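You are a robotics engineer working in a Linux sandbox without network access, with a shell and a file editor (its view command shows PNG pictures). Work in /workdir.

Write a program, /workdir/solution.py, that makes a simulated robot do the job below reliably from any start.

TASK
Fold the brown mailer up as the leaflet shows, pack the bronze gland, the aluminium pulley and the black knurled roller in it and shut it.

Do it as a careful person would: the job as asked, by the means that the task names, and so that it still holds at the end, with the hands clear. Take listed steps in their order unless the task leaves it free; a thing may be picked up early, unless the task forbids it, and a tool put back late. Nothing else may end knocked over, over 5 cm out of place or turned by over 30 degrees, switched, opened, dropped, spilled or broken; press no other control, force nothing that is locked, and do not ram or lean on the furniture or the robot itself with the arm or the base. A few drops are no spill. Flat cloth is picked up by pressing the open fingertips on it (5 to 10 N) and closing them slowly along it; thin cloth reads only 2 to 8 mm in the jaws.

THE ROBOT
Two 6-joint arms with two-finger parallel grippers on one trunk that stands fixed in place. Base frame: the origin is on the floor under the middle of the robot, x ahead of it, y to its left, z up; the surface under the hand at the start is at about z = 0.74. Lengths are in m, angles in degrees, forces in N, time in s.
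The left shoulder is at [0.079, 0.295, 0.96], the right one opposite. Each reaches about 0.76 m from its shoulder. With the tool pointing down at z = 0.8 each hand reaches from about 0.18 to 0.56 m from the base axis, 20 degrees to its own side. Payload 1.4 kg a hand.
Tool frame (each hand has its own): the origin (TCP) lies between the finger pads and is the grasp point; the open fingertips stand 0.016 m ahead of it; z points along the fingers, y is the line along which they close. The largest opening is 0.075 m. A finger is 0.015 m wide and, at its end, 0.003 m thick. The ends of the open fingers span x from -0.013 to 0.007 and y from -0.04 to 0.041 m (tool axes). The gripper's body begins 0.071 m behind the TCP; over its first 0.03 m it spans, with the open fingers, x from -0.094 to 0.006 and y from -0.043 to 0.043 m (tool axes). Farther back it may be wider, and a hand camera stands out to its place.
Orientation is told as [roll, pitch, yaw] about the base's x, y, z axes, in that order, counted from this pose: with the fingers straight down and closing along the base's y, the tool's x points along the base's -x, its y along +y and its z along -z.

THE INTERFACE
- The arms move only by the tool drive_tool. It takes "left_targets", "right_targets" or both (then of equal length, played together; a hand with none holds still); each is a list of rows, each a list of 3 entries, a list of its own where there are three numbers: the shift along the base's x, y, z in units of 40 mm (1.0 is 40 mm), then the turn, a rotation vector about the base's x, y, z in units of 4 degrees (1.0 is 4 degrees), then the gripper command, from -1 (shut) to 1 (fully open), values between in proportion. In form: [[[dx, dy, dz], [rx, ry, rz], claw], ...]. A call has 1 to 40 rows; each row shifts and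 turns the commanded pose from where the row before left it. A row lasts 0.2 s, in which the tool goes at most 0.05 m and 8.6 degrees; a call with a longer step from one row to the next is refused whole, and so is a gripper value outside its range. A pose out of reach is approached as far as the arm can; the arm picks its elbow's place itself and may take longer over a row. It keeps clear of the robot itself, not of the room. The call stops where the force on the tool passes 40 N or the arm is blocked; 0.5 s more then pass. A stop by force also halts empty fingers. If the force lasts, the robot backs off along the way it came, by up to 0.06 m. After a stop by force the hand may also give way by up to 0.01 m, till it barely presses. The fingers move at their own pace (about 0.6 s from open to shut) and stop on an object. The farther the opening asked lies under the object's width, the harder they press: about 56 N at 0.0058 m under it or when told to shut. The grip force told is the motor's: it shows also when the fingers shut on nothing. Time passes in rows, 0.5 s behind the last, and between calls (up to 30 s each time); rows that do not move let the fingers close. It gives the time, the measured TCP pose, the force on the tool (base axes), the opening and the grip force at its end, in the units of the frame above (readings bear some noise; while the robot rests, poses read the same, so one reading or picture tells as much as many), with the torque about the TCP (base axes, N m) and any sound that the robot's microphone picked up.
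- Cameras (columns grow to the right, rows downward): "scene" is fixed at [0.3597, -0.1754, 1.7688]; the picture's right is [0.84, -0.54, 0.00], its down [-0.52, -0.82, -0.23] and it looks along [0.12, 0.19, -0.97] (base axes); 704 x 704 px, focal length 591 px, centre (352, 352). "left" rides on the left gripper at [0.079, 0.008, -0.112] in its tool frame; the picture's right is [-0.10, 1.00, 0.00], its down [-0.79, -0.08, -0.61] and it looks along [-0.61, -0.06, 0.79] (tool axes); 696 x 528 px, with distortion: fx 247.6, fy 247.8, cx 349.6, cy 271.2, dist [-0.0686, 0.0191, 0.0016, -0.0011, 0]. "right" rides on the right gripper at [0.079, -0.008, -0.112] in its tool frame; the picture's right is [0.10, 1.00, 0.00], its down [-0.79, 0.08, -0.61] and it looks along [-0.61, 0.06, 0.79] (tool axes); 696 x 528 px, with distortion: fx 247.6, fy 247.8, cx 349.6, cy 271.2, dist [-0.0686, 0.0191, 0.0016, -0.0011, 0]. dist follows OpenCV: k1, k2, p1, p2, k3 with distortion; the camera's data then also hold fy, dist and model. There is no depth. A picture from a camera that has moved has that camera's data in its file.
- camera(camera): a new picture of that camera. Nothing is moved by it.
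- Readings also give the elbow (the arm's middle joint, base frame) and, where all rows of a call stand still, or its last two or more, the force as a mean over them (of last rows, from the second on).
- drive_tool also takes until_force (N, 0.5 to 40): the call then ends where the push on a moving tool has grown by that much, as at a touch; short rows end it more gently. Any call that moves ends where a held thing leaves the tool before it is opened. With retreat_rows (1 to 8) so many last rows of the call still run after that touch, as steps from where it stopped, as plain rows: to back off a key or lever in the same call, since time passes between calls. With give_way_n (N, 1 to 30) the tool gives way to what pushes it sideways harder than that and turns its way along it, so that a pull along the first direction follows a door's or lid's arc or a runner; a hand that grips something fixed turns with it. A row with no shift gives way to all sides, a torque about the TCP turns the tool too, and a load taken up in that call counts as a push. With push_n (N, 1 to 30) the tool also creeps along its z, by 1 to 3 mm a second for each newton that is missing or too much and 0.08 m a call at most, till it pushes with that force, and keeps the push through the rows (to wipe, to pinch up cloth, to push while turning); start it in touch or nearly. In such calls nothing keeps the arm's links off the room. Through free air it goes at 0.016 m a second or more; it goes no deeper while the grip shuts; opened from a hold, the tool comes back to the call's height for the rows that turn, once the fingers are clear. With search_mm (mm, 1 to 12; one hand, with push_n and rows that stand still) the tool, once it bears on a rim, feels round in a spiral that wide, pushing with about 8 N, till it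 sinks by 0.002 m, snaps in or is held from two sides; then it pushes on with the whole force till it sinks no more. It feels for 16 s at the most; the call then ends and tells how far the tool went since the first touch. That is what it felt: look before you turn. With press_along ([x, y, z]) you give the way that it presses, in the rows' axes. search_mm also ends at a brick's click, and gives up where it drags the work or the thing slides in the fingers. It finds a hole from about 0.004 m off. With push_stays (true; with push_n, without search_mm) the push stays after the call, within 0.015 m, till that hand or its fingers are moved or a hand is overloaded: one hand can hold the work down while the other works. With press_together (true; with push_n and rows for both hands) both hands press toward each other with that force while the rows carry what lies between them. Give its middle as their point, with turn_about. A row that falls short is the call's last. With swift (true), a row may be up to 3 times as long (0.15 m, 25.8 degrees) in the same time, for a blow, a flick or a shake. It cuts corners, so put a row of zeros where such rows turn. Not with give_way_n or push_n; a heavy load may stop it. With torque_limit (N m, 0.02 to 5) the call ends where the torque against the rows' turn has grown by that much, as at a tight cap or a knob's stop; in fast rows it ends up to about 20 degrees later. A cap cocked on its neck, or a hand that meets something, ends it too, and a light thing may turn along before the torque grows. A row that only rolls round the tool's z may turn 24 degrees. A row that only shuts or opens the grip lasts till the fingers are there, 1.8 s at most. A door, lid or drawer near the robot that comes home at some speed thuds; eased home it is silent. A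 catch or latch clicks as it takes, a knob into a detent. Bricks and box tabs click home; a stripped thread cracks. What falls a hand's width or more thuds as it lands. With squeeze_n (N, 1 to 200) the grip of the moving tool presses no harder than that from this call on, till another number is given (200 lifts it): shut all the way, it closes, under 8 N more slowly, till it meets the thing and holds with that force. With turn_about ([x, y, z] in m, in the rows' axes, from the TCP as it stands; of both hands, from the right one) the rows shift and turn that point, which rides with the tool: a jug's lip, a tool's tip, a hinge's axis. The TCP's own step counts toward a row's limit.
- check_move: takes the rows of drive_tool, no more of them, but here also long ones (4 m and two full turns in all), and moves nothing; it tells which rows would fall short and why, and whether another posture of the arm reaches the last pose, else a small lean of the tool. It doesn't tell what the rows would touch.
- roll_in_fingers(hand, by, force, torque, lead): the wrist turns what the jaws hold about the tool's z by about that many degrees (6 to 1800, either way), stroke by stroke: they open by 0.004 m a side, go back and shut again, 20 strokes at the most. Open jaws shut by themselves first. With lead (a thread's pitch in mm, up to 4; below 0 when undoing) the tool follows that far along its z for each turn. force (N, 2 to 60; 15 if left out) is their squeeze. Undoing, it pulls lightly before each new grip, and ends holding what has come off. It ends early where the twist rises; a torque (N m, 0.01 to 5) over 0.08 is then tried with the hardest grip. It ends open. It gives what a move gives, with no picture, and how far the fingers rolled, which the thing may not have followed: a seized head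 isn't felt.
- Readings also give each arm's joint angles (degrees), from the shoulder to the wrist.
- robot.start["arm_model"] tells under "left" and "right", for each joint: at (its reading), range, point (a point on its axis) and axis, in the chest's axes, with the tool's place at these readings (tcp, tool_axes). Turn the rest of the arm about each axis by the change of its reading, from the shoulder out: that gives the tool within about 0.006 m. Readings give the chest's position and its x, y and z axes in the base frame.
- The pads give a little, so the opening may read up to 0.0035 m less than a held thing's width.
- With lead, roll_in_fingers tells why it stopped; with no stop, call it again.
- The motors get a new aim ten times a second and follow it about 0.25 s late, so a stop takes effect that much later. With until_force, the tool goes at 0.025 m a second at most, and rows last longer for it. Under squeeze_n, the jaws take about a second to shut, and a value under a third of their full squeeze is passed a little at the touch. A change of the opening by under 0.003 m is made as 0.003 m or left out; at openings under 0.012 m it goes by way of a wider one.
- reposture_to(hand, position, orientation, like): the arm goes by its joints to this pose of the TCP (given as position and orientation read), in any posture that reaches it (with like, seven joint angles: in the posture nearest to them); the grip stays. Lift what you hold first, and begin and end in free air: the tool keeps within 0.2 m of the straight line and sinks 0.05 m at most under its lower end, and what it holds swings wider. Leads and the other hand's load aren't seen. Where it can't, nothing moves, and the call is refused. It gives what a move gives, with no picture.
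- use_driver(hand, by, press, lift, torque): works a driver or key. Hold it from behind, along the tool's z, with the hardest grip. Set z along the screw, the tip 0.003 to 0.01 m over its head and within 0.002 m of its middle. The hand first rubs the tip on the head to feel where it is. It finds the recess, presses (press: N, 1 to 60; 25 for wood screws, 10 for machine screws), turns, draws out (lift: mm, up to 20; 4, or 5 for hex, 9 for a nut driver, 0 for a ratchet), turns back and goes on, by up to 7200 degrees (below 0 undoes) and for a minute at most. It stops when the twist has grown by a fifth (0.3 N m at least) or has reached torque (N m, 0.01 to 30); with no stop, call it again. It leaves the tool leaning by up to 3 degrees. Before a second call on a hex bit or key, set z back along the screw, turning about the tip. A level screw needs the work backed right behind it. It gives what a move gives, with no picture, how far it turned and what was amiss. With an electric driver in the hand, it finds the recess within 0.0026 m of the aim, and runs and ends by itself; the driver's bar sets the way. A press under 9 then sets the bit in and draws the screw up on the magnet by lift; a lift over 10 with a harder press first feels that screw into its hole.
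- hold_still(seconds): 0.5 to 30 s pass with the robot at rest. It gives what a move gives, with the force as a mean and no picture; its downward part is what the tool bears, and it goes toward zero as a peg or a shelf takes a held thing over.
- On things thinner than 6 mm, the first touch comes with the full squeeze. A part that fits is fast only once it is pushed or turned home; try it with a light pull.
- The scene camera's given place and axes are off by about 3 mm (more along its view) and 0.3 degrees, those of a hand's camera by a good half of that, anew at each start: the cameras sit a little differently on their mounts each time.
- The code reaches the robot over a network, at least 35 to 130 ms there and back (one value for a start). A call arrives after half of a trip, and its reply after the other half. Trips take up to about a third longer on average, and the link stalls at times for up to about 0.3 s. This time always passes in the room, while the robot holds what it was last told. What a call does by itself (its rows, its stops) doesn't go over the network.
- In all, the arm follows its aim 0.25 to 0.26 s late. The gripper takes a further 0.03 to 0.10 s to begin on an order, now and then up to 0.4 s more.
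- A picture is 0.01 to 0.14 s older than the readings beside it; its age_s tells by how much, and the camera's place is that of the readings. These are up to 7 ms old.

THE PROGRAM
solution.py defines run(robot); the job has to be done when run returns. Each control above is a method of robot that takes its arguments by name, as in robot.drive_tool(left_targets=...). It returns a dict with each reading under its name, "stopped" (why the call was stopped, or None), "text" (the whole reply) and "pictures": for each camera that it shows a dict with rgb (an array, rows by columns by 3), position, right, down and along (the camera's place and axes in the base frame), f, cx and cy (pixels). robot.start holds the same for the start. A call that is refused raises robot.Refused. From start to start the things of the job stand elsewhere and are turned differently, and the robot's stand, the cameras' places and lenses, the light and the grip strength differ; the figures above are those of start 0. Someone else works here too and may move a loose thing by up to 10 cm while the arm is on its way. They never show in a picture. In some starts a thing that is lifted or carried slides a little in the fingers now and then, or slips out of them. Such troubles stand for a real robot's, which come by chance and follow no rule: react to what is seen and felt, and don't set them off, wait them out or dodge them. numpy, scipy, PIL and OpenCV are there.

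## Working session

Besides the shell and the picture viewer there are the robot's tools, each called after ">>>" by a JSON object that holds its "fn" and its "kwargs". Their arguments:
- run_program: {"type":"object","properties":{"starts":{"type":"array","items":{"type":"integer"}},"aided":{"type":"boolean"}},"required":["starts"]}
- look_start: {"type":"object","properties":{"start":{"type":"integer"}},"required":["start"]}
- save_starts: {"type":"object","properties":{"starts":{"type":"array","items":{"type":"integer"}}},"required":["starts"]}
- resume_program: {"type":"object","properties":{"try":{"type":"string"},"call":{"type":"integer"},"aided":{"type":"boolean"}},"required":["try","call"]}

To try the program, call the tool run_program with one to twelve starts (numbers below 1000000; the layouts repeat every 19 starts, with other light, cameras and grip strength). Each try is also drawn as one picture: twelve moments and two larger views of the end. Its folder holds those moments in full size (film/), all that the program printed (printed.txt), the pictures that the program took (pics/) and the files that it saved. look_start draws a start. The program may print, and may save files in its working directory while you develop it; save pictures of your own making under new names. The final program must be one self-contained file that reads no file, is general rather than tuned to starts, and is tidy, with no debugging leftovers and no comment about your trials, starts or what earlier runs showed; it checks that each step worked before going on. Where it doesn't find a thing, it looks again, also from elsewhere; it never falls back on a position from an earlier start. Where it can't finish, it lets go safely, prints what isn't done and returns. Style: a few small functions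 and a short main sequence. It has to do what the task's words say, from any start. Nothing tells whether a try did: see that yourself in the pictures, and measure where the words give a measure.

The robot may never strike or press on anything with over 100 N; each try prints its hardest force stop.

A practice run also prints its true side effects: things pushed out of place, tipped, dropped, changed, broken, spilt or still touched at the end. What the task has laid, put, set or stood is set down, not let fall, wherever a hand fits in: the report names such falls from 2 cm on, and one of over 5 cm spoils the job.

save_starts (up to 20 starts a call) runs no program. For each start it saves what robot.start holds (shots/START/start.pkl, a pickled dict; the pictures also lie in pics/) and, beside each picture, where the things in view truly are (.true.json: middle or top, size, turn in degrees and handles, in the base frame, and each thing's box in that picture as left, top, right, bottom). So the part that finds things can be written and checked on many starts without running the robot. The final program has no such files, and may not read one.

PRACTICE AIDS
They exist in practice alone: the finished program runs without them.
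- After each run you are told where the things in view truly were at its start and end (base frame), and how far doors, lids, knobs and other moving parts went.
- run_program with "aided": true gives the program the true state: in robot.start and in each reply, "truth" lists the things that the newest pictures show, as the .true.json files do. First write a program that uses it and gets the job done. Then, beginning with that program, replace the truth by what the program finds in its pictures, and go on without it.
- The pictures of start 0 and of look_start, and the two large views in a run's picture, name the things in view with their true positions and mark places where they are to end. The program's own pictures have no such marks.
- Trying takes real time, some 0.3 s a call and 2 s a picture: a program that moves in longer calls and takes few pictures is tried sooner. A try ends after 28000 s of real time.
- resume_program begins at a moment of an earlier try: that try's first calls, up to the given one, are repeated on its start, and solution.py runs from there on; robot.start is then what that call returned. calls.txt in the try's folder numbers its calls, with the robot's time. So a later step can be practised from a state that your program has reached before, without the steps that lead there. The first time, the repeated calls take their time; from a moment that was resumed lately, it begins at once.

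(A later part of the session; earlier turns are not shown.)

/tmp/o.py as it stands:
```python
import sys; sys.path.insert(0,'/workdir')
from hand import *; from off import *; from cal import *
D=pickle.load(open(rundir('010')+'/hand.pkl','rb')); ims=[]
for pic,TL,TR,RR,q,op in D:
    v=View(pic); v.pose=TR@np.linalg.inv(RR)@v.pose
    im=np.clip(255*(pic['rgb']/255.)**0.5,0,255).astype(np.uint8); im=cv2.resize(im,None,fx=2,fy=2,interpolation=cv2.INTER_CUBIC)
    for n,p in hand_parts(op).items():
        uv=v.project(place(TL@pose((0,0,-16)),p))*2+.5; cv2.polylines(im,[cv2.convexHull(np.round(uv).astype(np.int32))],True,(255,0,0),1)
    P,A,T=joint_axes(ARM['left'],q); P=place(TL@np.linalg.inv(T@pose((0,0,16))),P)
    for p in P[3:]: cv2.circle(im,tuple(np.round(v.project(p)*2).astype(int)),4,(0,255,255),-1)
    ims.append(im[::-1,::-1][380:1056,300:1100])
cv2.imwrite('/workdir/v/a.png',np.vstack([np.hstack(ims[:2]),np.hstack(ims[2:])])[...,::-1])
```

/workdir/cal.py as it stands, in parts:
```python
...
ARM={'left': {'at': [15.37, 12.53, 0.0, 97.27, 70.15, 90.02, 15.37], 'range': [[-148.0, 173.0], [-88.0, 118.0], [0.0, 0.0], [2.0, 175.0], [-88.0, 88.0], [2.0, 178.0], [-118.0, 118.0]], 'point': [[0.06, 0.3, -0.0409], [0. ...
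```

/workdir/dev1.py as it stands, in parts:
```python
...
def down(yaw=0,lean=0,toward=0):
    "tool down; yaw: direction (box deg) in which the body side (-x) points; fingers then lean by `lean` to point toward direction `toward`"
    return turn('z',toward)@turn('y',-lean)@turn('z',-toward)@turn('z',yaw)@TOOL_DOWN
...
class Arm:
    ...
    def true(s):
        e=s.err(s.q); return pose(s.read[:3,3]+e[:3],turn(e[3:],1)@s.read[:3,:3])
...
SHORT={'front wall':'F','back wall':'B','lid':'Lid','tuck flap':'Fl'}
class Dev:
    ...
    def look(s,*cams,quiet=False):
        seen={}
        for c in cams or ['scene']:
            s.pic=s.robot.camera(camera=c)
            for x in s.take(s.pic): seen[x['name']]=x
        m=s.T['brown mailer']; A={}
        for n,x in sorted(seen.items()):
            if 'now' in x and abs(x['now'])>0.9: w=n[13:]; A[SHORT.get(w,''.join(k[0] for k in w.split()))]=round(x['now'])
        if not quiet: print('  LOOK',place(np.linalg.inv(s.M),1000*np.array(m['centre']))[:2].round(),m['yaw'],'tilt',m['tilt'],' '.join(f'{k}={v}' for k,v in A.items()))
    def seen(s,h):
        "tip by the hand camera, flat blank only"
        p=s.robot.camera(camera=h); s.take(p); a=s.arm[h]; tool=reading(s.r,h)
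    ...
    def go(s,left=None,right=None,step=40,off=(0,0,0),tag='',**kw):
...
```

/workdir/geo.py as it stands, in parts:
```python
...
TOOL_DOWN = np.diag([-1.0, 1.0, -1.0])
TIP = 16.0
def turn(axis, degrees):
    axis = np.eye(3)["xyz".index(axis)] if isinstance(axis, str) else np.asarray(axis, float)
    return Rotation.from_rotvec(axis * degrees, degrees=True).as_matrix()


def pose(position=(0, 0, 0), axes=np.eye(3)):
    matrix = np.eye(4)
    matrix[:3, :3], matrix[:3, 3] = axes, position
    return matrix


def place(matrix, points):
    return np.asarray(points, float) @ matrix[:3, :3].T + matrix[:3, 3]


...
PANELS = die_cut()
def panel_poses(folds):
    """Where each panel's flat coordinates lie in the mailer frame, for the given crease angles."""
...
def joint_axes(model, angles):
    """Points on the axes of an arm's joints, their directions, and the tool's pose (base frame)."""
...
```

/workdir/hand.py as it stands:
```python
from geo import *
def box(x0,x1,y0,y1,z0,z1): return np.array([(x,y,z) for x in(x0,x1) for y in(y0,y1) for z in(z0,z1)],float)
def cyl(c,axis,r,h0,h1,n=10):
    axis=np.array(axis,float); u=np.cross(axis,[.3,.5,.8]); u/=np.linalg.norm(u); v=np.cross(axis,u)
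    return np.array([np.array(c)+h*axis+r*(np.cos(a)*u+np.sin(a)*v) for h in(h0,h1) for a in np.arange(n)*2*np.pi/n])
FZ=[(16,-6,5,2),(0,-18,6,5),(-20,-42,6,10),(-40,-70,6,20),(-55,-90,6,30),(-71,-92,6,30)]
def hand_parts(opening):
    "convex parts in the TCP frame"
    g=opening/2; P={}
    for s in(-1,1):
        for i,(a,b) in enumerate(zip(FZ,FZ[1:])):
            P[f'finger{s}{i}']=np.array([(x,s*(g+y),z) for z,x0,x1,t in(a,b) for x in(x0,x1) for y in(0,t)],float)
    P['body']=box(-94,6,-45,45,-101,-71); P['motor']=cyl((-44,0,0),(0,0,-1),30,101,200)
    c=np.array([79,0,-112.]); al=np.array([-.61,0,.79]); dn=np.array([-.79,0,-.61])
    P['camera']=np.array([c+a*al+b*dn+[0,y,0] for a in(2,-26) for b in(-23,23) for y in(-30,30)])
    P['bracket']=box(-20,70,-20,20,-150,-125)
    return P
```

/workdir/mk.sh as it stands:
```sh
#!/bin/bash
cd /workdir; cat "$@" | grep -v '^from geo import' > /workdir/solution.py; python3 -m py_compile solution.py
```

View /workdir/v/a.png

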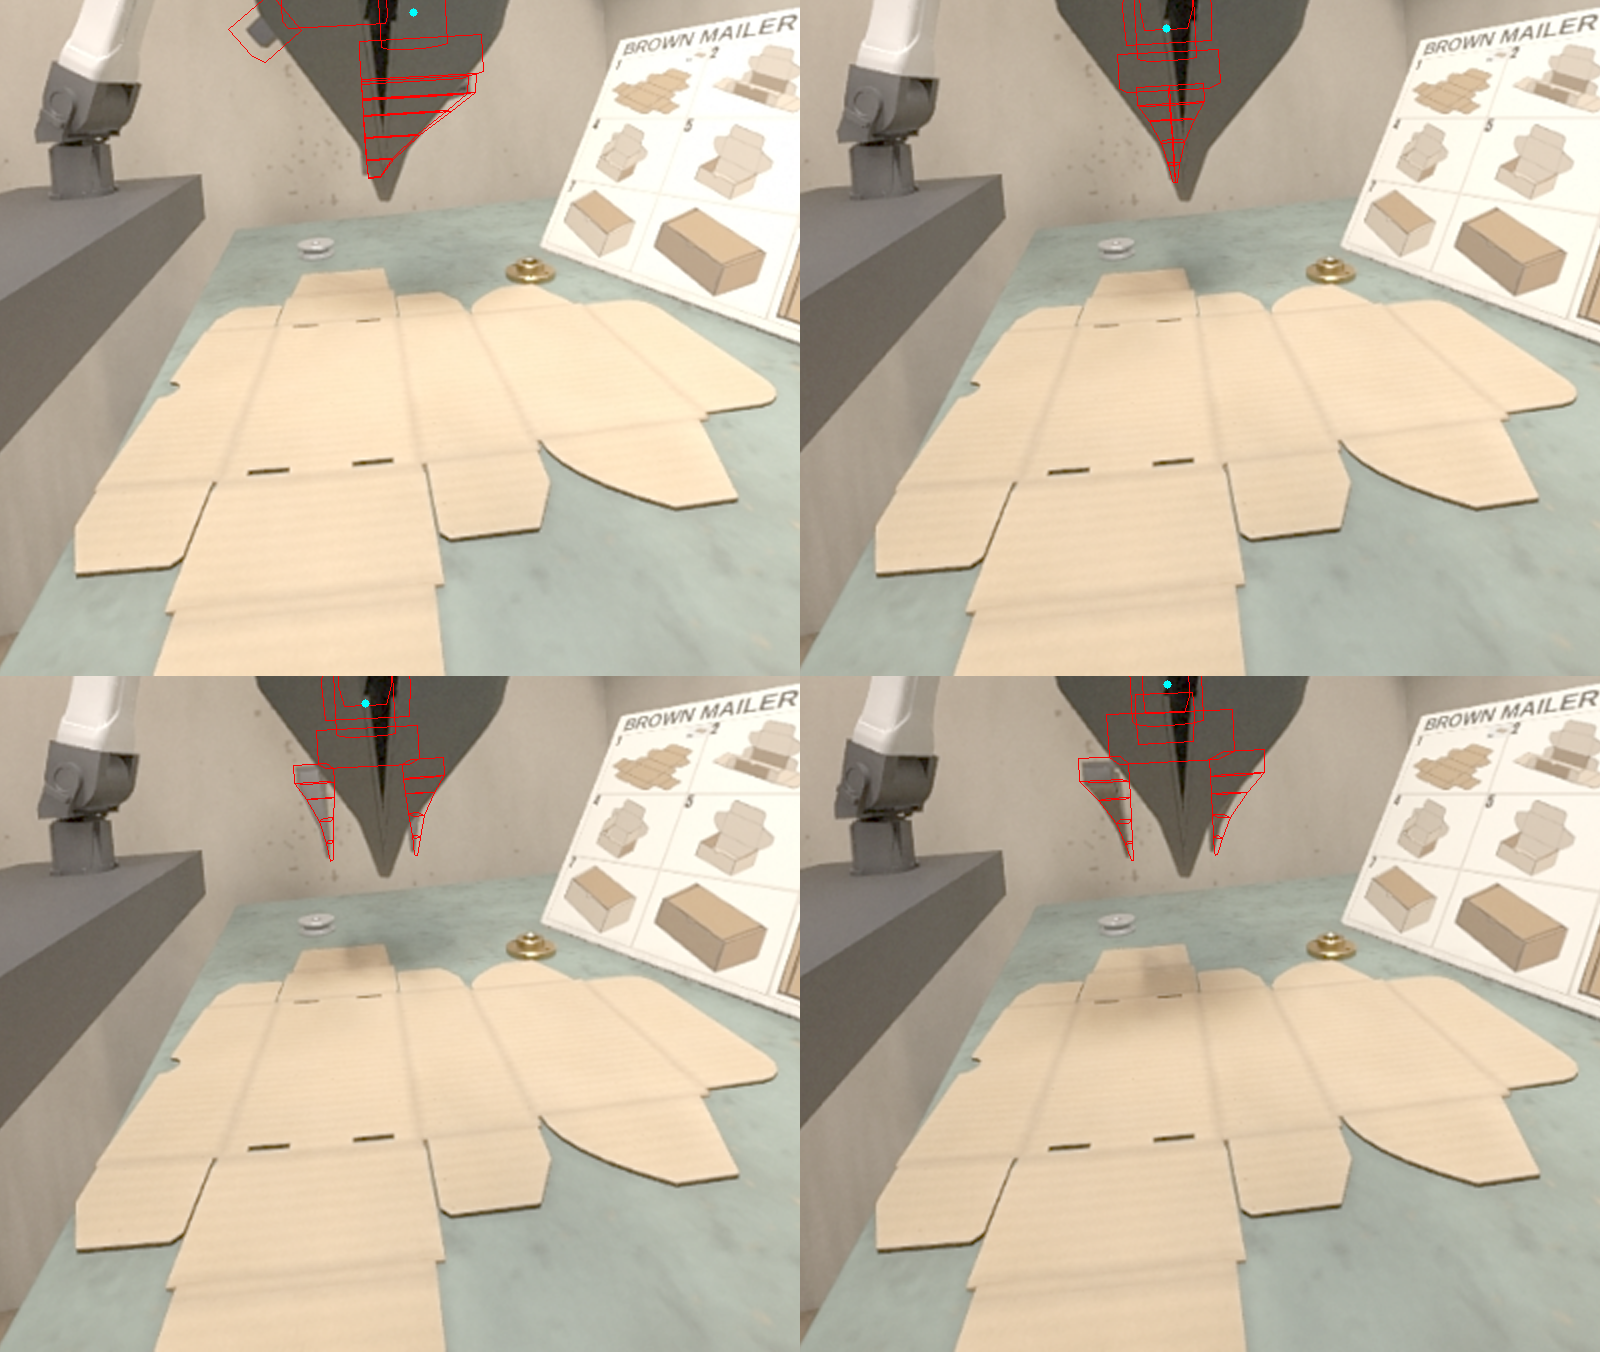

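```bash
cd /workdir; cat > e.py <<'E'
import pickle
def run(robot):
    d=Dev(robot,16); out=[]
    d.go(right=[([260,40,260],down(120,30,180),1),([150,40,260],down(170,88,180))],left=[([-90,40,150],down(90),-1)],tag='r')
    for yaw,g in[(90,-1),(180,-1),(135,1),(0,1)]:
        d.go(left=[([-60,40,40],down(yaw),g)]*1,tag='-'); d.go(left=[([-60,40,40],down(yaw),g)]*4,tag='-')
        p=robot.camera(camera='right')
        out.append((p['pictures']['right'],d.arm['left'].true(),d.arm['right'].true(),d.arm['right'].read,d.arm['left'].q,d.arm['left'].opening))
    pickle.dump(out,open('hand.pkl','wb'))
E
./mk.sh geo.py fit0.py cal.py dev1.py e.py; sed -i "s/rundir('010')/rundir('last')/; s/\[380:1056,300:1100\]/[200:950,300:1100]/" /tmp/o.py
```

```text
(no output)
```

>>> {"fn": "run_program", "kwargs": {"starts": [16], "aided": true}}

```text
start 16: the program ran to its end; ended at 20 s after 13 calls; force stops 0; side effects: none; picture: runs/011_start16/film.png
truly, at the start (base frame, m): brown mailer middle [0.313, 0.054, 0.741], turned -97.0 degrees; bronze gland middle [0.54, 0.201, 0.748], turned 119.0 degrees; brown mailer inside top [0.317, 0.054, 0.743], turned -97.0 degrees; aluminium pulley middle [0.314, 0.379, 0.748], turned 23.0 degrees; black knurled roller middle [0.449, -0.222, 0.748], turned 167.0 degrees; brown mailer left wall top middle [0.334, 0.221, 0.741], turned to 0.0 degrees (shut 90.0, open 0.0); brown mailer left outer wall middle [0.329, 0.184, 0.741], turned to -0.0 degrees (shut 90.0, open 0.0); brown mailer left inner wall middle [0.338, 0.256, 0.741], turned to 0.0 degrees (shut 90.0, open 0.0); brown mailer left back ear middle [0.413, 0.161, 0.741], turned to 0.0 degrees (shut 90.0, open 0.0); brown mailer left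 front ear middle [0.243, 0.183, 0.741], turned to -0.0 degrees (shut 90.0, open 0.0); brown mailer right outer wall middle [0.297, -0.076, 0.741], turned to -0.0 degrees (shut 90.0, open 0.0); brown mailer right front ear middle [0.213, -0.053, 0.741], turned to -0.0 degrees (shut 90.0, open 0.0); brown mailer right wall top middle [0.292, -0.113, 0.741], turned to 0.0 degrees (shut 90.0, open 0.0); brown mailer front wall middle [0.227, 0.065, 0.741], turned to 0.0 degrees (shut 90.0, open 0.0); brown mailer right inner wall middle [0.288, -0.148, 0.741], turned to 0.0 degrees (shut 90.0, open 0.0); brown mailer right back ear middle [0.383, -0.075, 0.741], turned to 0.0 degrees (shut 90.0, open 0.0)
truly, at the end (base frame, m): brown mailer middle [0.313, 0.054, 0.741], turned -97.0 degrees; bronze gland middle [0.54, 0.201, 0.748], turned 119.0 degrees; brown mailer inside top [0.317, 0.054, 0.743], turned -97.0 degrees; aluminium pulley middle [0.314, 0.379, 0.748], turned 23.0 degrees; black knurled roller middle [0.449, -0.222, 0.748], turned 167.0 degrees; brown mailer left back ear middle [0.413, 0.161, 0.741], turned to 0.0 degrees (shut 90.0, open 0.0); brown mailer back wall middle [0.4, 0.043, 0.741], turned to -0.0 degrees (shut 90.0, open 0.0); brown mailer left outer wall middle [0.329, 0.184, 0.741], turned to -0.0 degrees (shut 90.0, open 0.0); brown mailer left wall top middle [0.334, 0.221, 0.741], turned to 0.0 degrees (shut 90.0, open 0.0); brown mailer left front ear middle [0.243, 0.183, 0.741], turned to -0.0 degrees (shut 90.0, open 0.0); brown mailer front wall middle [0.227, 0.065, 0.741], turned to 0.0 degrees (shut 90.0, open 0.0); brown mailer left lid wing middle [0.498, 0.143, 0.741], turned to 0.0 degrees (shut 90.0, open 0.0); brown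 mailer lid middle [0.484, 0.032, 0.741], turned to -0.0 degrees (shut 90.0, open 0.0); brown mailer left inner wall middle [0.338, 0.256, 0.741], turned to 0.0 degrees (shut 90.0, open 0.0); brown mailer right back ear middle [0.383, -0.075, 0.741], turned to 0.0 degrees (shut 90.0, open 0.0); brown mailer right outer wall middle [0.297, -0.076, 0.741], turned to -0.0 degrees (shut 90.0, open 0.0)
truly, parts that move: brown mailer left wall top turns from 90 (shut) to 0 (open) degrees: 0 at the start, 0 to 0 on the way, 0 at the end; brown mailer left outer wall turns from 90 (shut) to 0 (open) degrees: -0 at the start, -0 to -0 on the way, -0 at the end; brown mailer left inner wall turns from 90 (shut) to 0 (open) degrees: 0 at the start, 0 to 0 on the way, 0 at the end; brown mailer left back ear turns from 90 (shut) to 0 (open) degrees: 0 at the start, 0 to 0 on the way, 0 at the end; brown mailer left front ear turns from 90 (shut) to 0 (open) degrees: -0 at the start, -0 to -0 on the way, -0 at the end; brown mailer right outer wall turns from 90 (shut) to 0 (open) degrees: -0 at the start, -0 to -0 on the way, -0 at the end; brown mailer right front ear turns from 90 (shut) to 0 (open) degrees: -0 at the start, -0 to -0 on the way, -0 at the end; brown mailer right wall top turns from 90 (shut) to 0 (open) degrees: 0 at the start, 0 to 0 on the way, 0 at the end
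r l [-91.7  38.  151. ] F[-0.3 -0.9  0.1] o0 r [151.2  44.  261.9] F[0.5 0.1 1.3] o75
```

```bash
cd /workdir; python3 /tmp/o.py
```

```text
(no output)
```

View /workdir/v/a.png

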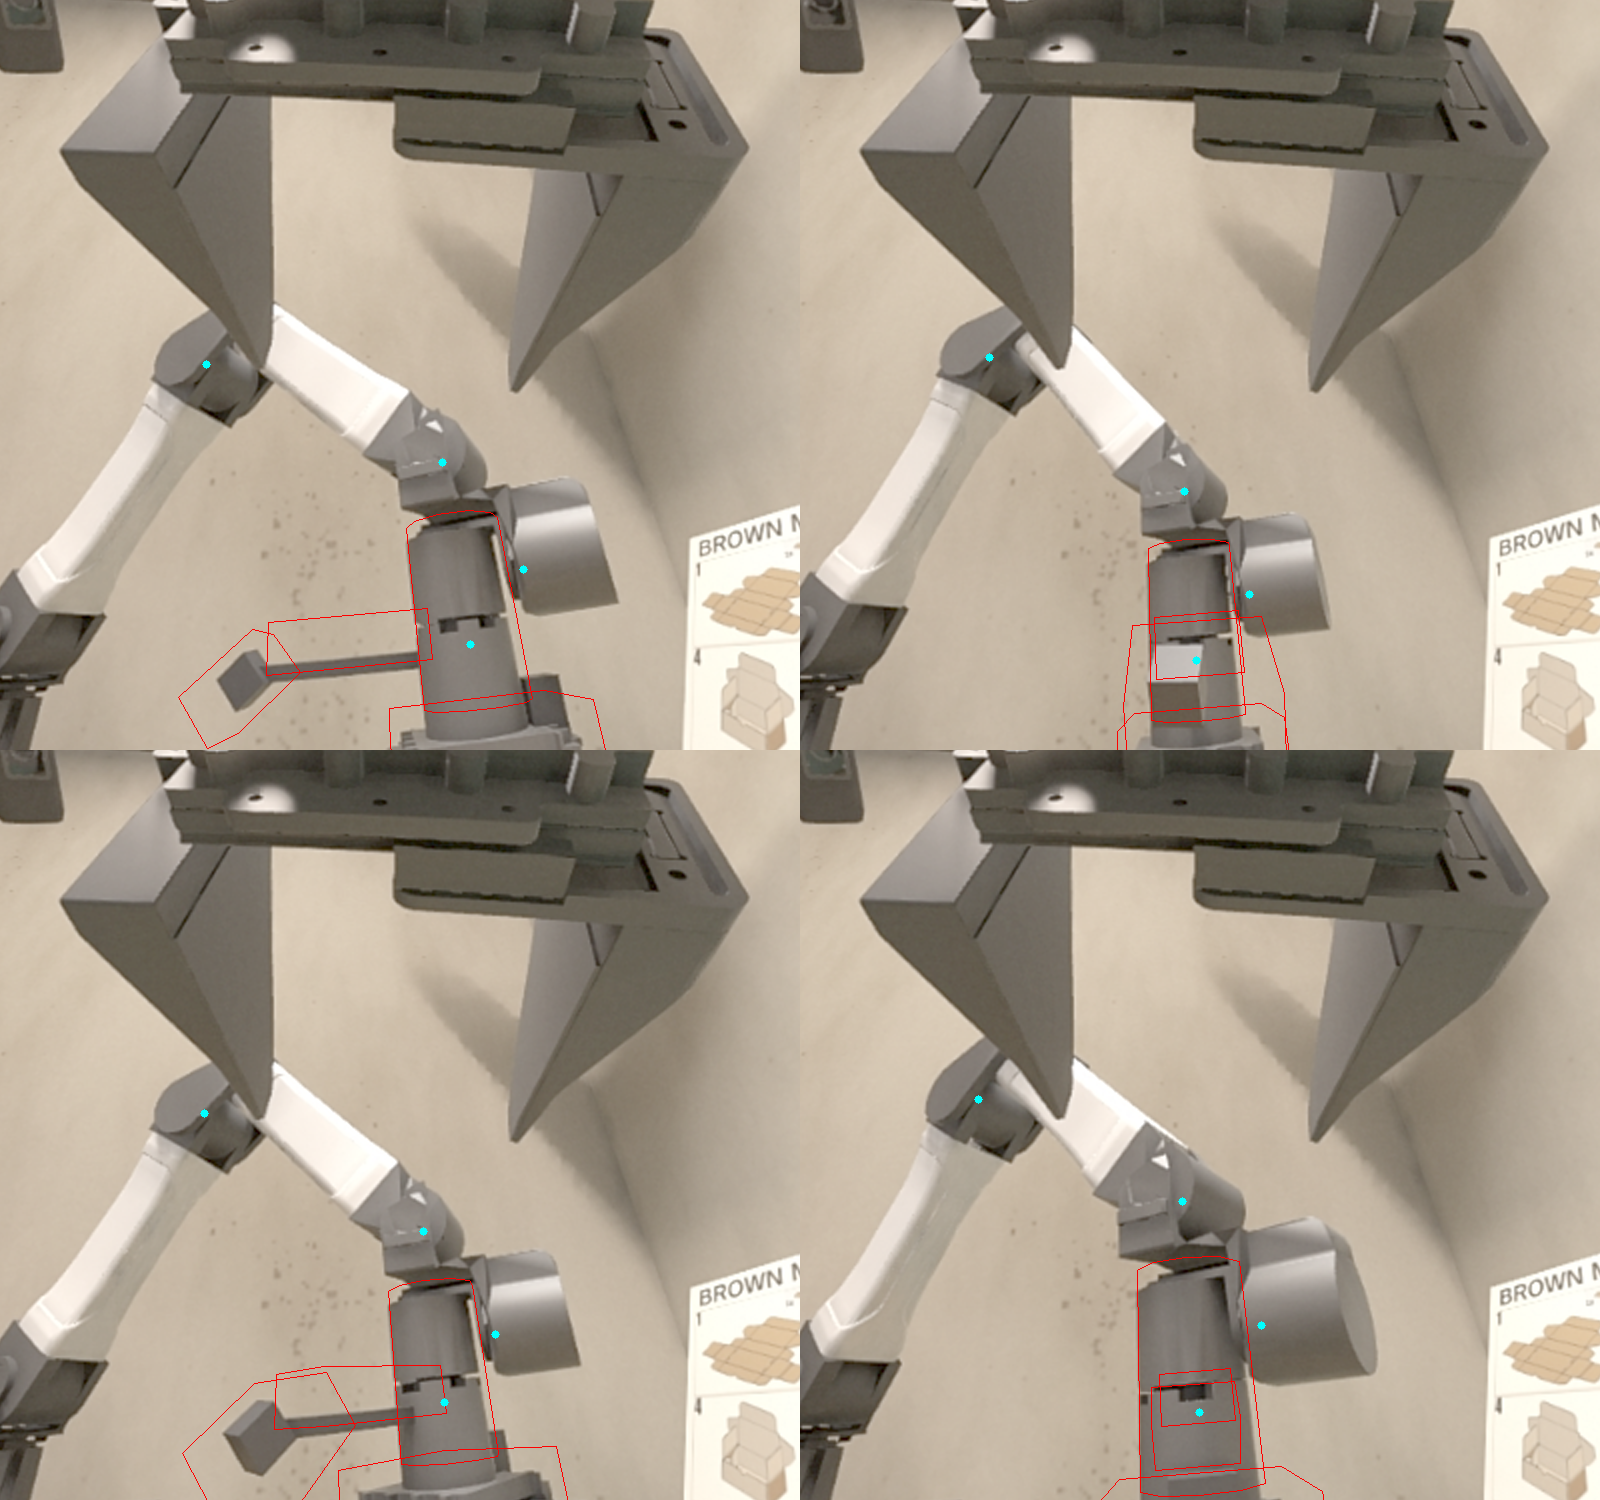

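```bash
cd /workdir; cat > hand.py <<'E'
from geo import *
from cal import ARM
from scipy.spatial import ConvexHull
np.set_printoptions(precision=0,suppress=True,linewidth=200)
JOINTS=[0,1,3,4,5,6]
def down(yaw=0,lean=0,toward=0): return turn('z',toward)@turn('y',-lean)@turn('z',-toward)@turn('z',yaw)@TOOL_DOWN
def rotvec(R): return Rotation.from_matrix(R).as_rotvec(degrees=True)
def box(x0,x1,y0,y1,z0,z1): return np.array([(x,y,z) for x in(x0,x1) for y in(y0,y1) for z in(z0,z1)],float)
def cyl(c,axis,r,h0,h1,n=10):
    axis=np.array(axis,float); axis=axis/np.linalg.norm(axis); u=np.cross(axis,[.3,.5,.8]); u/=np.linalg.norm(u); v=np.cross(axis,u)
    return np.array([np.array(c)+h*axis+r*(np.cos(a)*u+np.sin(a)*v) for h in(h0,h1) for a in np.arange(n)*2*np.pi/n])
FZ=[(16,-6,5,2),(0,-18,6,5),(-20,-42,6,10),(-40,-70,6,20),(-55,-90,6,30),(-71,-92,6,30)]
def hand_parts(opening):
    "convex parts in the TCP frame"
    g=opening/2; P={}
    for s in(-1,1):
        for i,(a,b) in enumerate(zip(FZ,FZ[1:])):
            P[f'f{i}{"-+"[s>0]}']=np.array([(x,s*(g+y),z) for z,x0,x1,t in(a,b) for x in(x0,x1) for y in(0,t)],float)
    P['body']=box(-94,6,-45,45,-101,-71); P['motor']=cyl((-44,0,0),(0,0,-1),29,101,200)
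    c=np.array([79,0,-112.]); al=np.array([-.61,0,.79]); dn=np.array([-.79,0,-.61])
    P['cam']=np.array([c+a*al+b*dn+[0,y,0] for a in(0,-20) for b in(-11,11) for y in(-20,20)])
    P['stick']=box(-20,75,-10,10,-126,-118)
    return P
def ik(h,T,q=None):
    m=ARM[h]; q=np.array(m['at'] if q is None else q,float)
    for i in range(60):
        P,A,F=joint_axes(m,q); F=F@pose((0,0,TIP)); J=np.r_[np.cross(np.radians(A),F[:3,3]-P).T,3*A.T][:,JOINTS]
        e=np.r_[T[:3,3]-F[:3,3],3*rotvec(T[:3,:3]@F[:3,:3].T)]
        if np.abs(e).max()<0.2: break
        dq=np.linalg.solve(J.T@J+1e-2*np.eye(6),J.T@e); q[JOINTS]+=dq*min(1,15/np.abs(dq).max())
        q=np.clip(q,*np.array(m['range']).T)
    return q,np.abs(e).max()
def arm_parts(h,M,p,R,opening=0):
    T=M@pose(p,R); q,e=ik(h,T); P,A,F=joint_axes(ARM[h],q); I=np.linalg.inv(M)
    parts={n:place(pose(p,R)@pose((0,0,-TIP)),v) for n,v in hand_parts(opening).items()}
    if e<1:
        L=np.linalg.norm(P[4]-P[3])
        for n,v in dict(drum=cyl(P[5],A[5],34,-5,47),j4=cyl(P[4],A[4],34,-35,35),fore=cyl(P[3],P[4]-P[3],30,0,L),upper=cyl(P[1],P[3]-P[1],35,0,264)).items(): parts[n]=place(I,v)
    lim=np.array(ARM[h]['range']); marg=np.minimum(q-lim[:,0],lim[:,1]-q)[JOINTS]
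    return parts,q[JOINTS],e,marg.min()
def outline_pts(o,step=5):
    o=np.array(o,float); lo,hi=o.min(0),o.max(0)
    G=[(x,y) for x in np.arange(lo[0],hi[0],step) for y in np.arange(lo[1],hi[1],step) if cv2.pointPolygonTest(np.float32(o),(x,y),False)>0]
    for a,b in zip(o,np.roll(o,-1,0)): G+=list(np.linspace(a,b,int(np.linalg.norm(b-a)/2)+2))
    return np.c_[np.array(G),np.zeros(len(G))]
PTS={n:outline_pts(v[3]) for n,v in PANELS.items()}
def sd(hull,pts): E=ConvexHull(hull).equations; return (pts@E[:,:3].T+E[:,3]).max(1).min()
def dense(v):
    i,j=np.triu_indices(len(v),1); return np.vstack([v]+[v[i]*t+v[j]*(1-t) for t in(.25,.5,.75)])
def F(**k):
    "F=front B=back L=lid Fl=flap; e,o,t,i,w with optional l/r prefix"
    full={'e':['front ear','back ear'],'fe':['front ear'],'be':['back ear'],'o':['outer'],'t':['top'],'i':['inner'],'w':['wing']}; out={}
    for n,a in k.items():
        if n in('F','B','L','Fl'): out[dict(F='front',B='back',L='lid',Fl='flap')[n]]=a; continue
        sides=['left','right']
        if n not in full: sides=[dict(l='left',r='right')[n[0]]]; n=n[1:]
        for s in sides:
            for w in full[n]: out[f'{s} {w}']=a
    return out
SCENES=[]
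def check(tag,folds,left=None,right=None,xc=400,yc=0,near=12,draw=False):
    M=pose((xc,yc,740),turn('z',-90)); PP=panel_poses(folds); pts={n:place(PP[n],PTS[n]) for n in PANELS}; out=[]; A={}
    plate=place(np.linalg.inv(M),box(-100,150,-450,450,870,920))
    for h,w in(('left',left),('right',right)):
        if w is None: continue
        parts,q,e,marg=arm_parts(h,M,*w); A[h]=parts; s=f'{h[0].upper()}:'+(f' UNREACH {e:.0f} {q}' if e>1 else f' lim{marg:.0f}{q}' if marg<10 else '')
        for n,P in pts.items():
            d,k=min((sd(v,P)-1.5,k) for k,v in parts.items())
            if d<near: s+=f' {"".join(x[0] for x in n.split()) if " " in n else n}/{k}={d:.0f}'
        d,k=min((v[:,2].min(),k) for k,v in parts.items() if k[:2] not in('f0','f1'))
        if d<near: s+=f' table/{k}={d:.0f}'
        d,k=min((sd(plate,dense(v)),k) for k,v in parts.items() if k!='upper')
        if d<30: s+=f' plate/{k}={d:.0f}'
        out.append(s)
    if len(A)==2:
        d,k=min((min(sd(v,dense(u)),sd(u,dense(v))),a+'-'+b) for a,v in A['left'].items() for b,u in A['right'].items() if np.linalg.norm(v.mean(0)-u.mean(0))<220) if any(np.linalg.norm(v.mean(0)-u.mean(0))<220 for v in A['left'].values() for u in A['right'].values()) else (99,'')
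        if d<40: out.append(f'hands {k}={d:.0f}')
    print(tag,' | '.join(out))
    if draw: SCENES.append((tag,PP,A))
def render(w=400):
    rows=[]
    for tag,PP,A in SCENES:
        ims=[]
        for ax,c in[(((1,0,0),(0,0,-1)),(0,0,140)),(((0,1,0),(0,0,-1)),(0,0,140)),(((1,0,0),(0,-1,0)),(0,20,0))]:
            im=np.full((int(w*.75),w,3),255,np.uint8); f=lambda P:np.round(((P-c)@np.array(ax).T*w/520+[w/2,w*.375])*16).astype(np.int32)
            for n,v in PANELS.items(): cv2.polylines(im,[f(place(PP[n],np.c_[np.array(v[3],float),np.zeros(len(v[3]))]))],True,(30,90,160),1,cv2.LINE_AA,4)
            for h,parts in A.items():
                for k,v in parts.items():
                    if k!='upper': cv2.polylines(im,[cv2.convexHull(f(v))],True,(200,60,0) if h=='left' else (0,140,0),1,cv2.LINE_AA,4)
            cv2.putText(im,tag,(3,12),0,.4,(0,0,0)); ims.append(im)
        rows.append(np.hstack(ims))
    cv2.imwrite('/workdir/v/a.png',np.vstack(rows))
E
cat > /tmp/c.py <<'E'
import sys; sys.path.insert(0,'/workdir')
from hand import *
def arcp(r,a): return r*np.cos(np.radians(a)),1.5+r*np.sin(np.radians(a))
for xc in(310,400):
  print('xc',xc)
  H=([20,-25,3],down(45,30,160),0)
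  for th in(0,30,60,90,108):
    y,z=arcp(64,th); lean=max(5,th-40)
    check(f'back {th}',F(B=th),left=([-108,54+y+2,z-1.5],down(180,lean,90),0),right=H,xc=xc,draw=xc==400 and th in(0,60,108),near=8)
render()
E
python3 /tmp/c.py
```

```text
xc 310
back 0 L: lim5[ 23.  40. 105.  30.  92. 113.] back/f0+=6 lbe/f0+=-1 lw/f0-=1 | R: floor/f0-=-1 plate/cam=26
back 30 L: lim5[ 23.  34. 106.  35.  92. 113.] back/f0+=6 lbe/f0+=-1 lw/f0-=0 | R: floor/f0-=-1 plate/cam=26
back 60 L: lim1[ 28.  19. 128.  15.  99. 117.] back/f0+=6 lbe/f0+=-2 lw/f0-=-0 | R: floor/f0-=-1 plate/cam=26
back 90 L: UNREACH 4 [ 42.  15. 159. -36. 121. 118.] back/f0+=6 lbe/f0+=-3 lw/f0-=0 | R: floor/f0-=-1 back/f3+=2 lid/body=1 rbe/f3+=2 rw/body=-3 plate/cam=26 | hands cam-cam=30
back 108 L: UNREACH 1 [ 52.  44. 167. -88. 137. 115.] back/f0-=6 lbe/f0+=-2 lw/f0-=1 plate/motor=-6 | R: floor/f0-=-1 back/f4+=-9 lid/body=-13 flap/drum=5 rbe/f4+=-9 rw/body=-16 plate/cam=26 | hands cam-cam=16
xc 400
back 0 L: lim10[ 18.  55.  75.  44.  92. 108.] back/f0+=6 lbe/f0+=-1 lw/f0-=1 | R: floor/f0-=-1
back 30 L: lim9[ 19.  50.  77.  48.  92. 109.] back/f0+=6 lbe/f0+=-1 lw/f0-=0 | R: floor/f0-=-1
back 60 L: lim7[ 22.  33. 106.  23.  97. 111.] back/f0+=6 lbe/f0+=-2 lw/f0-=-0 | R: floor/f0-=-1
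back 90 L: lim8[ 30.  25. 143. -34. 113. 110.] back/f0+=6 lbe/f0+=-3 lw/f0-=0 | R: floor/f0-=-1 back/f3+=2 lid/body=1 rbe/f3+=2 rw/body=-3 | hands cam-cam=30
back 108 L: lim8[ 36.  43. 154. -80. 123. 105.] back/f0-=6 lbe/f0+=-2 lw/f0-=1 plate/j4=15 | R: floor/f0-=-1 back/f4+=-9 lid/body=-13 flap/drum=2 rbe/f4+=-9 rw/drum=-16 | hands cam-cam=16
```

View /workdir/v/a.png

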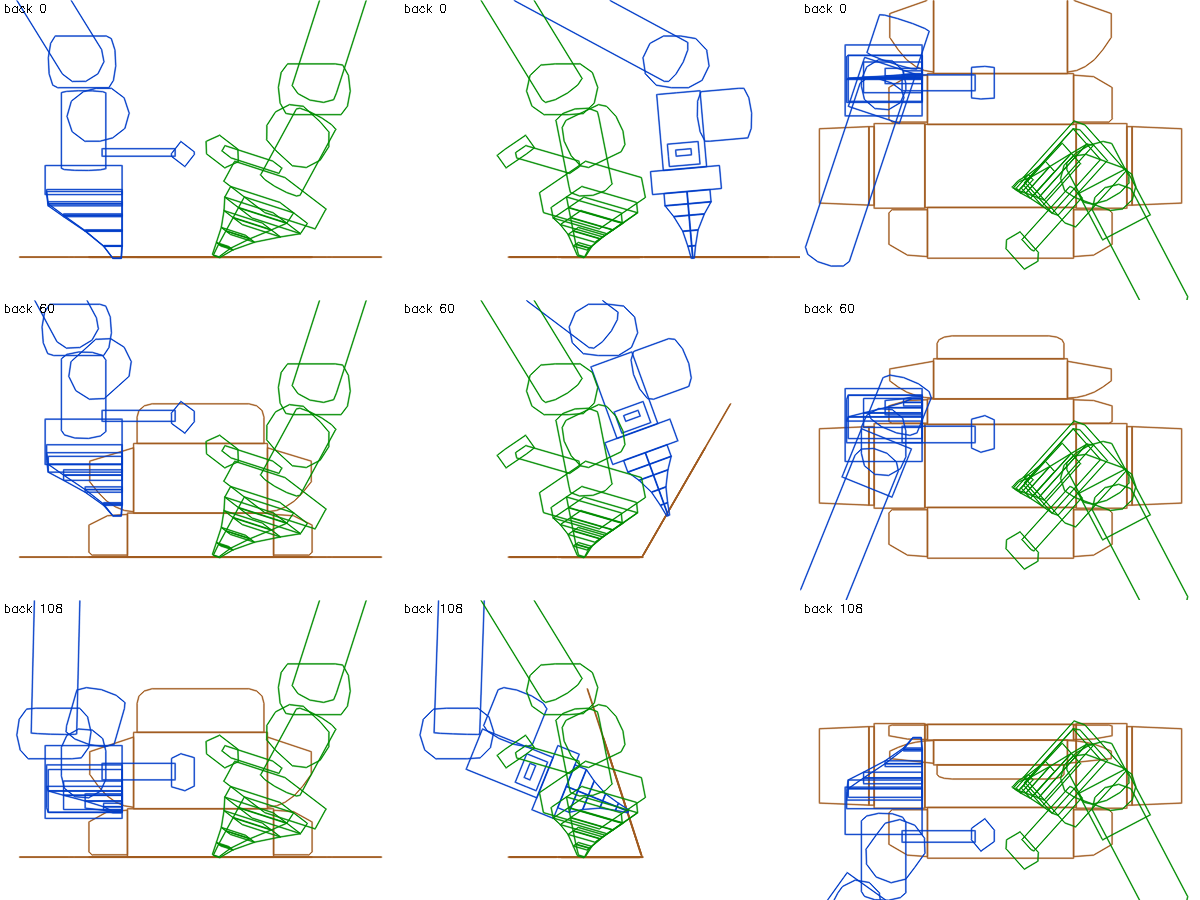

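```bash
cd /workdir; cat >> hand.py <<'E'
def hand(side,out=0,fwd=0,yaw=0,swing=0):
    "side -1 left/+1 right; yaw 0: default (closing along X), 90: body side inward (closing along Y); out: hand leans outward; fwd: hand leans toward robot; swing: about Z, + = fingers point toward lid"
    return turn('z',-side*swing)@turn('x',fwd)@turn('y',side*out)@turn('z',90+side*yaw)@TOOL_DOWN
def arcp(r,a): return r*np.cos(np.radians(a)),1.5+r*np.sin(np.radians(a))
E
cat > /tmp/c.py <<'E'
import sys; sys.path.insert(0,'/workdir')
from hand import *
for xc in(310,390):
  print('xc',xc)
  H=([30,-35,3],hand(1,30,22,90),0)
  for th in(0,40,70):
    y,z=arcp(64,th); lean=max(5,th-38)
    check(f'back {th}',F(B=th),left=([-108,54+y+2,z-1.5],hand(-1,0+th/3,lean,90),0),right=H,xc=xc,draw=xc==390 and th in(70,),near=8)
  for th in(52,80,106):
    y,z=arcp(52,th-9)
    check(f'push {th}',F(B=th),left=([-88,54+y,z],hand(-1,70,0,0,-12)@turn('z',0),0),right=H,xc=xc,draw=xc==390 and th in(52,106),near=8)
for xc in(350,390):
  print('xc',xc)
  H=([55,0,3],hand(1,35,3,90),0)
  for th in(0,55,108):
    y,z=arcp(66 if th<60 else 48,th)
    check(f'front {th}',F(B=88,F=th),left=([-55,-54-y-3,z-1.5],hand(-1,th/4,8+th/6,90),0),right=H,xc=xc,draw=xc==390 and th in(108,),near=12)
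render()
E
python3 /tmp/c.py
```

```text
xc 310
back 0 L: back/f0-=3 lbe/f0-=-1 lw/f0+=0 | R: floor/f0+=-1 plate/j4=17
back 40 L: back/f0-=4 lbe/f0-=-1 lw/f0+=-1 | R: floor/f0+=-1 plate/j4=17
back 70 L: back/f0+=6 lbe/f0-=-2 lw/f0+=0 | R: floor/f0+=-1 plate/j4=17 | hands f2--body=26
push 52 L: back/f0-=-0 lbe/f1-=-3 lw/f3-=-3 | R: floor/f0+=-1 plate/j4=17
push 80 L: back/f0-=1 lbe/f0-=1 lw/f4-=4 | R: floor/f0+=-1 plate/j4=17
push 106 L: back/f0+=1 lbe/f0+=2 lw/f1-=7 | R: floor/f0+=-1 plate/j4=17
xc 390
back 0 L: back/f0-=3 lbe/f0-=-1 lw/f0+=0 | R: floor/f0+=-1
back 40 L: back/f0-=4 lbe/f0-=-1 lw/f0+=-1 | R: floor/f0+=-1
back 70 L: back/f0+=6 lbe/f0-=-2 lw/f0+=0 | R: floor/f0+=-1 | hands f2--body=26
push 52 L: back/f0-=-0 lbe/f1-=-3 lw/f3-=-3 | R: floor/f0+=-1
push 80 L: back/f0-=1 lbe/f0-=1 lw/f4-=4 | R: floor/f0+=-1
push 106 L: back/f0+=1 lbe/f0+=2 lw/f1-=7 | R: floor/f0+=-1
xc 350
front 0 L: front/f0+=-1 plate/body=20 | R: floor/f0-=-1 | hands drum-body=29
front 55 L: front/f0+=-1 plate/body=22 | R: floor/f0-=-1 | hands body-f3+=27
front 108 L: front/f0+=-1 | R: floor/f0-=-1 front/f3+=-1 rfe/f4+=-0 | hands f3+-f3+=16
xc 390
front 0 L: front/f0+=-1 | R: floor/f0-=-1 rw/drum=12 | hands drum-body=23
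front 55 L: front/f0+=-1 | R: floor/f0-=-1 rw/drum=12 | hands body-f3+=27
front 108 L: front/f0+=-1 | R: floor/f0-=-1 front/f3+=-1 rfe/f4+=-0 rw/drum=12 | hands f3+-f3+=16
```

View /workdir/v/a.png

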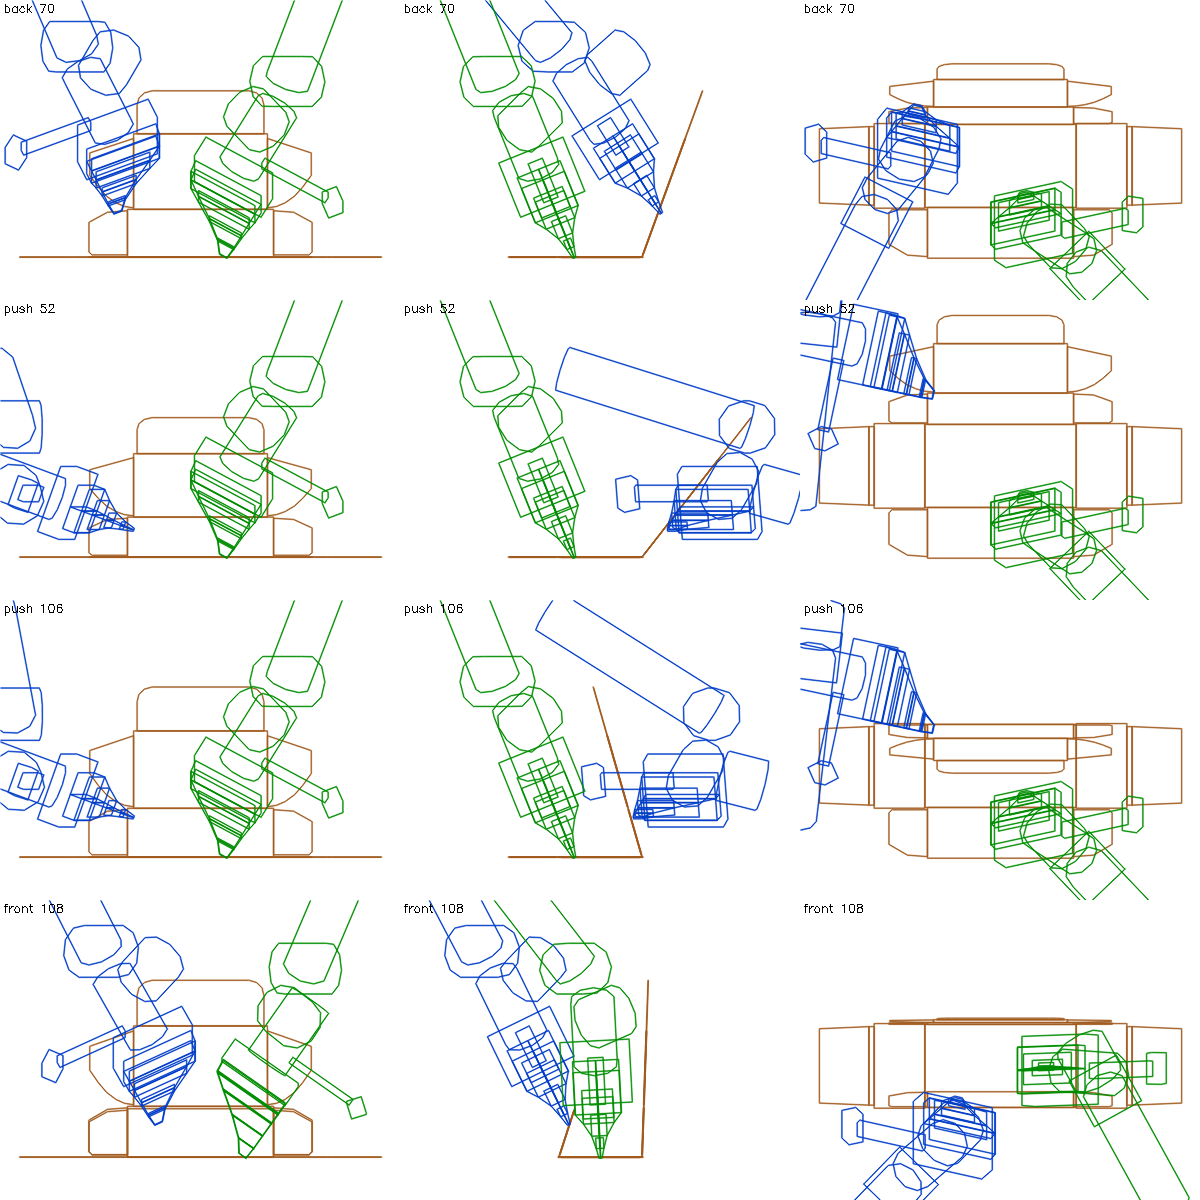

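```bash
cd /workdir; cat >> dev1.py <<'E'
def hand(side,out=0,fwd=0,yaw=0,swing=0):
    return turn('z',-side*swing)@turn('x',fwd)@turn('y',side*out)@turn('z',90+side*yaw)@TOOL_DOWN
def polar(h,u,a,r,t=0):
    u=np.array(u,float); z=np.array([0,0,1.]); c,s=np.cos(np.radians(a)),np.sin(np.radians(a))
    return np.array(h,float)+r*(u*c+z*s)+t*(z*c-u*s)
H={-1:'left',1:'right'}
def hold(d,side,xy,R,n=25,above=110):
    h=H[side]; p=np.array([*xy,5.])
    d.go(**{h:[(p-above*R[:,2],R,-1),(p,R)]},step=25,tag='-')
    d.go(**{h:[(p,R)]*10},push_n=n,push_stays=True,press_along=[0,0,-1],tag='hold')
def away(d,side,dist=100):
    a=d.arm[H[side]]; T=np.linalg.inv(d.M)@a.true(); d.go(**{H[side]:[(T[:3,3]-dist*T[:3,2],T[:3,:3])]},step=20,tag='-')
E
python3 - <<'E'
import re
s=open('/workdir/dev1.py').read()
s=s.replace("for k,v in A.items()))\n","for k,v in A.items()))\n        s.A={SHORT.get(n[13:],''.join(k[0] for k in n[13:].split())):x['now'] for n,x in s.T.items() if 'now' in x}\n")
open('/workdir/dev1.py','w').write(s)
E
cat > e.py <<'E'
def run(robot):
    d=Dev(robot,16)
    hold(d,1,(30,-35),hand(1,30,18,90))
    R=hand(-1,0,3,90); h=(-108,54,0); u=(0,1,0)
    d.go(left=[([-135,131,120],R,-1),([-135,131,12],R)],tag='-')
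    d.go(left=[([-135,129,-3],R),([-120,123,-3],R),([-104,120,-3],R)],step=4); d.look('left')
    d.go(left=[([-106,94,-3],R)],step=5)
    Rf=lambda a:hand(-1,np.interp(a,[20,100],[0,45]),np.interp(a,[0,35,106],[3,3,58]),90)
    C=lambda a:(polar(h,u,a,66-np.interp(a,[0,50,100],[26,18,12]),np.interp(a,[0,8],[0,14])),Rf(a))
    for a in range(0,100,15):
        d.go(left=[C(a+5),C(a+10),C(a+15)],step=5,tag=f'a={a+15}'); d.look('left','right')
    away(d,-1); d.look('left','right','scene')
E
./mk.sh geo.py fit0.py cal.py dev1.py e.py
```

```text
(no output)
```

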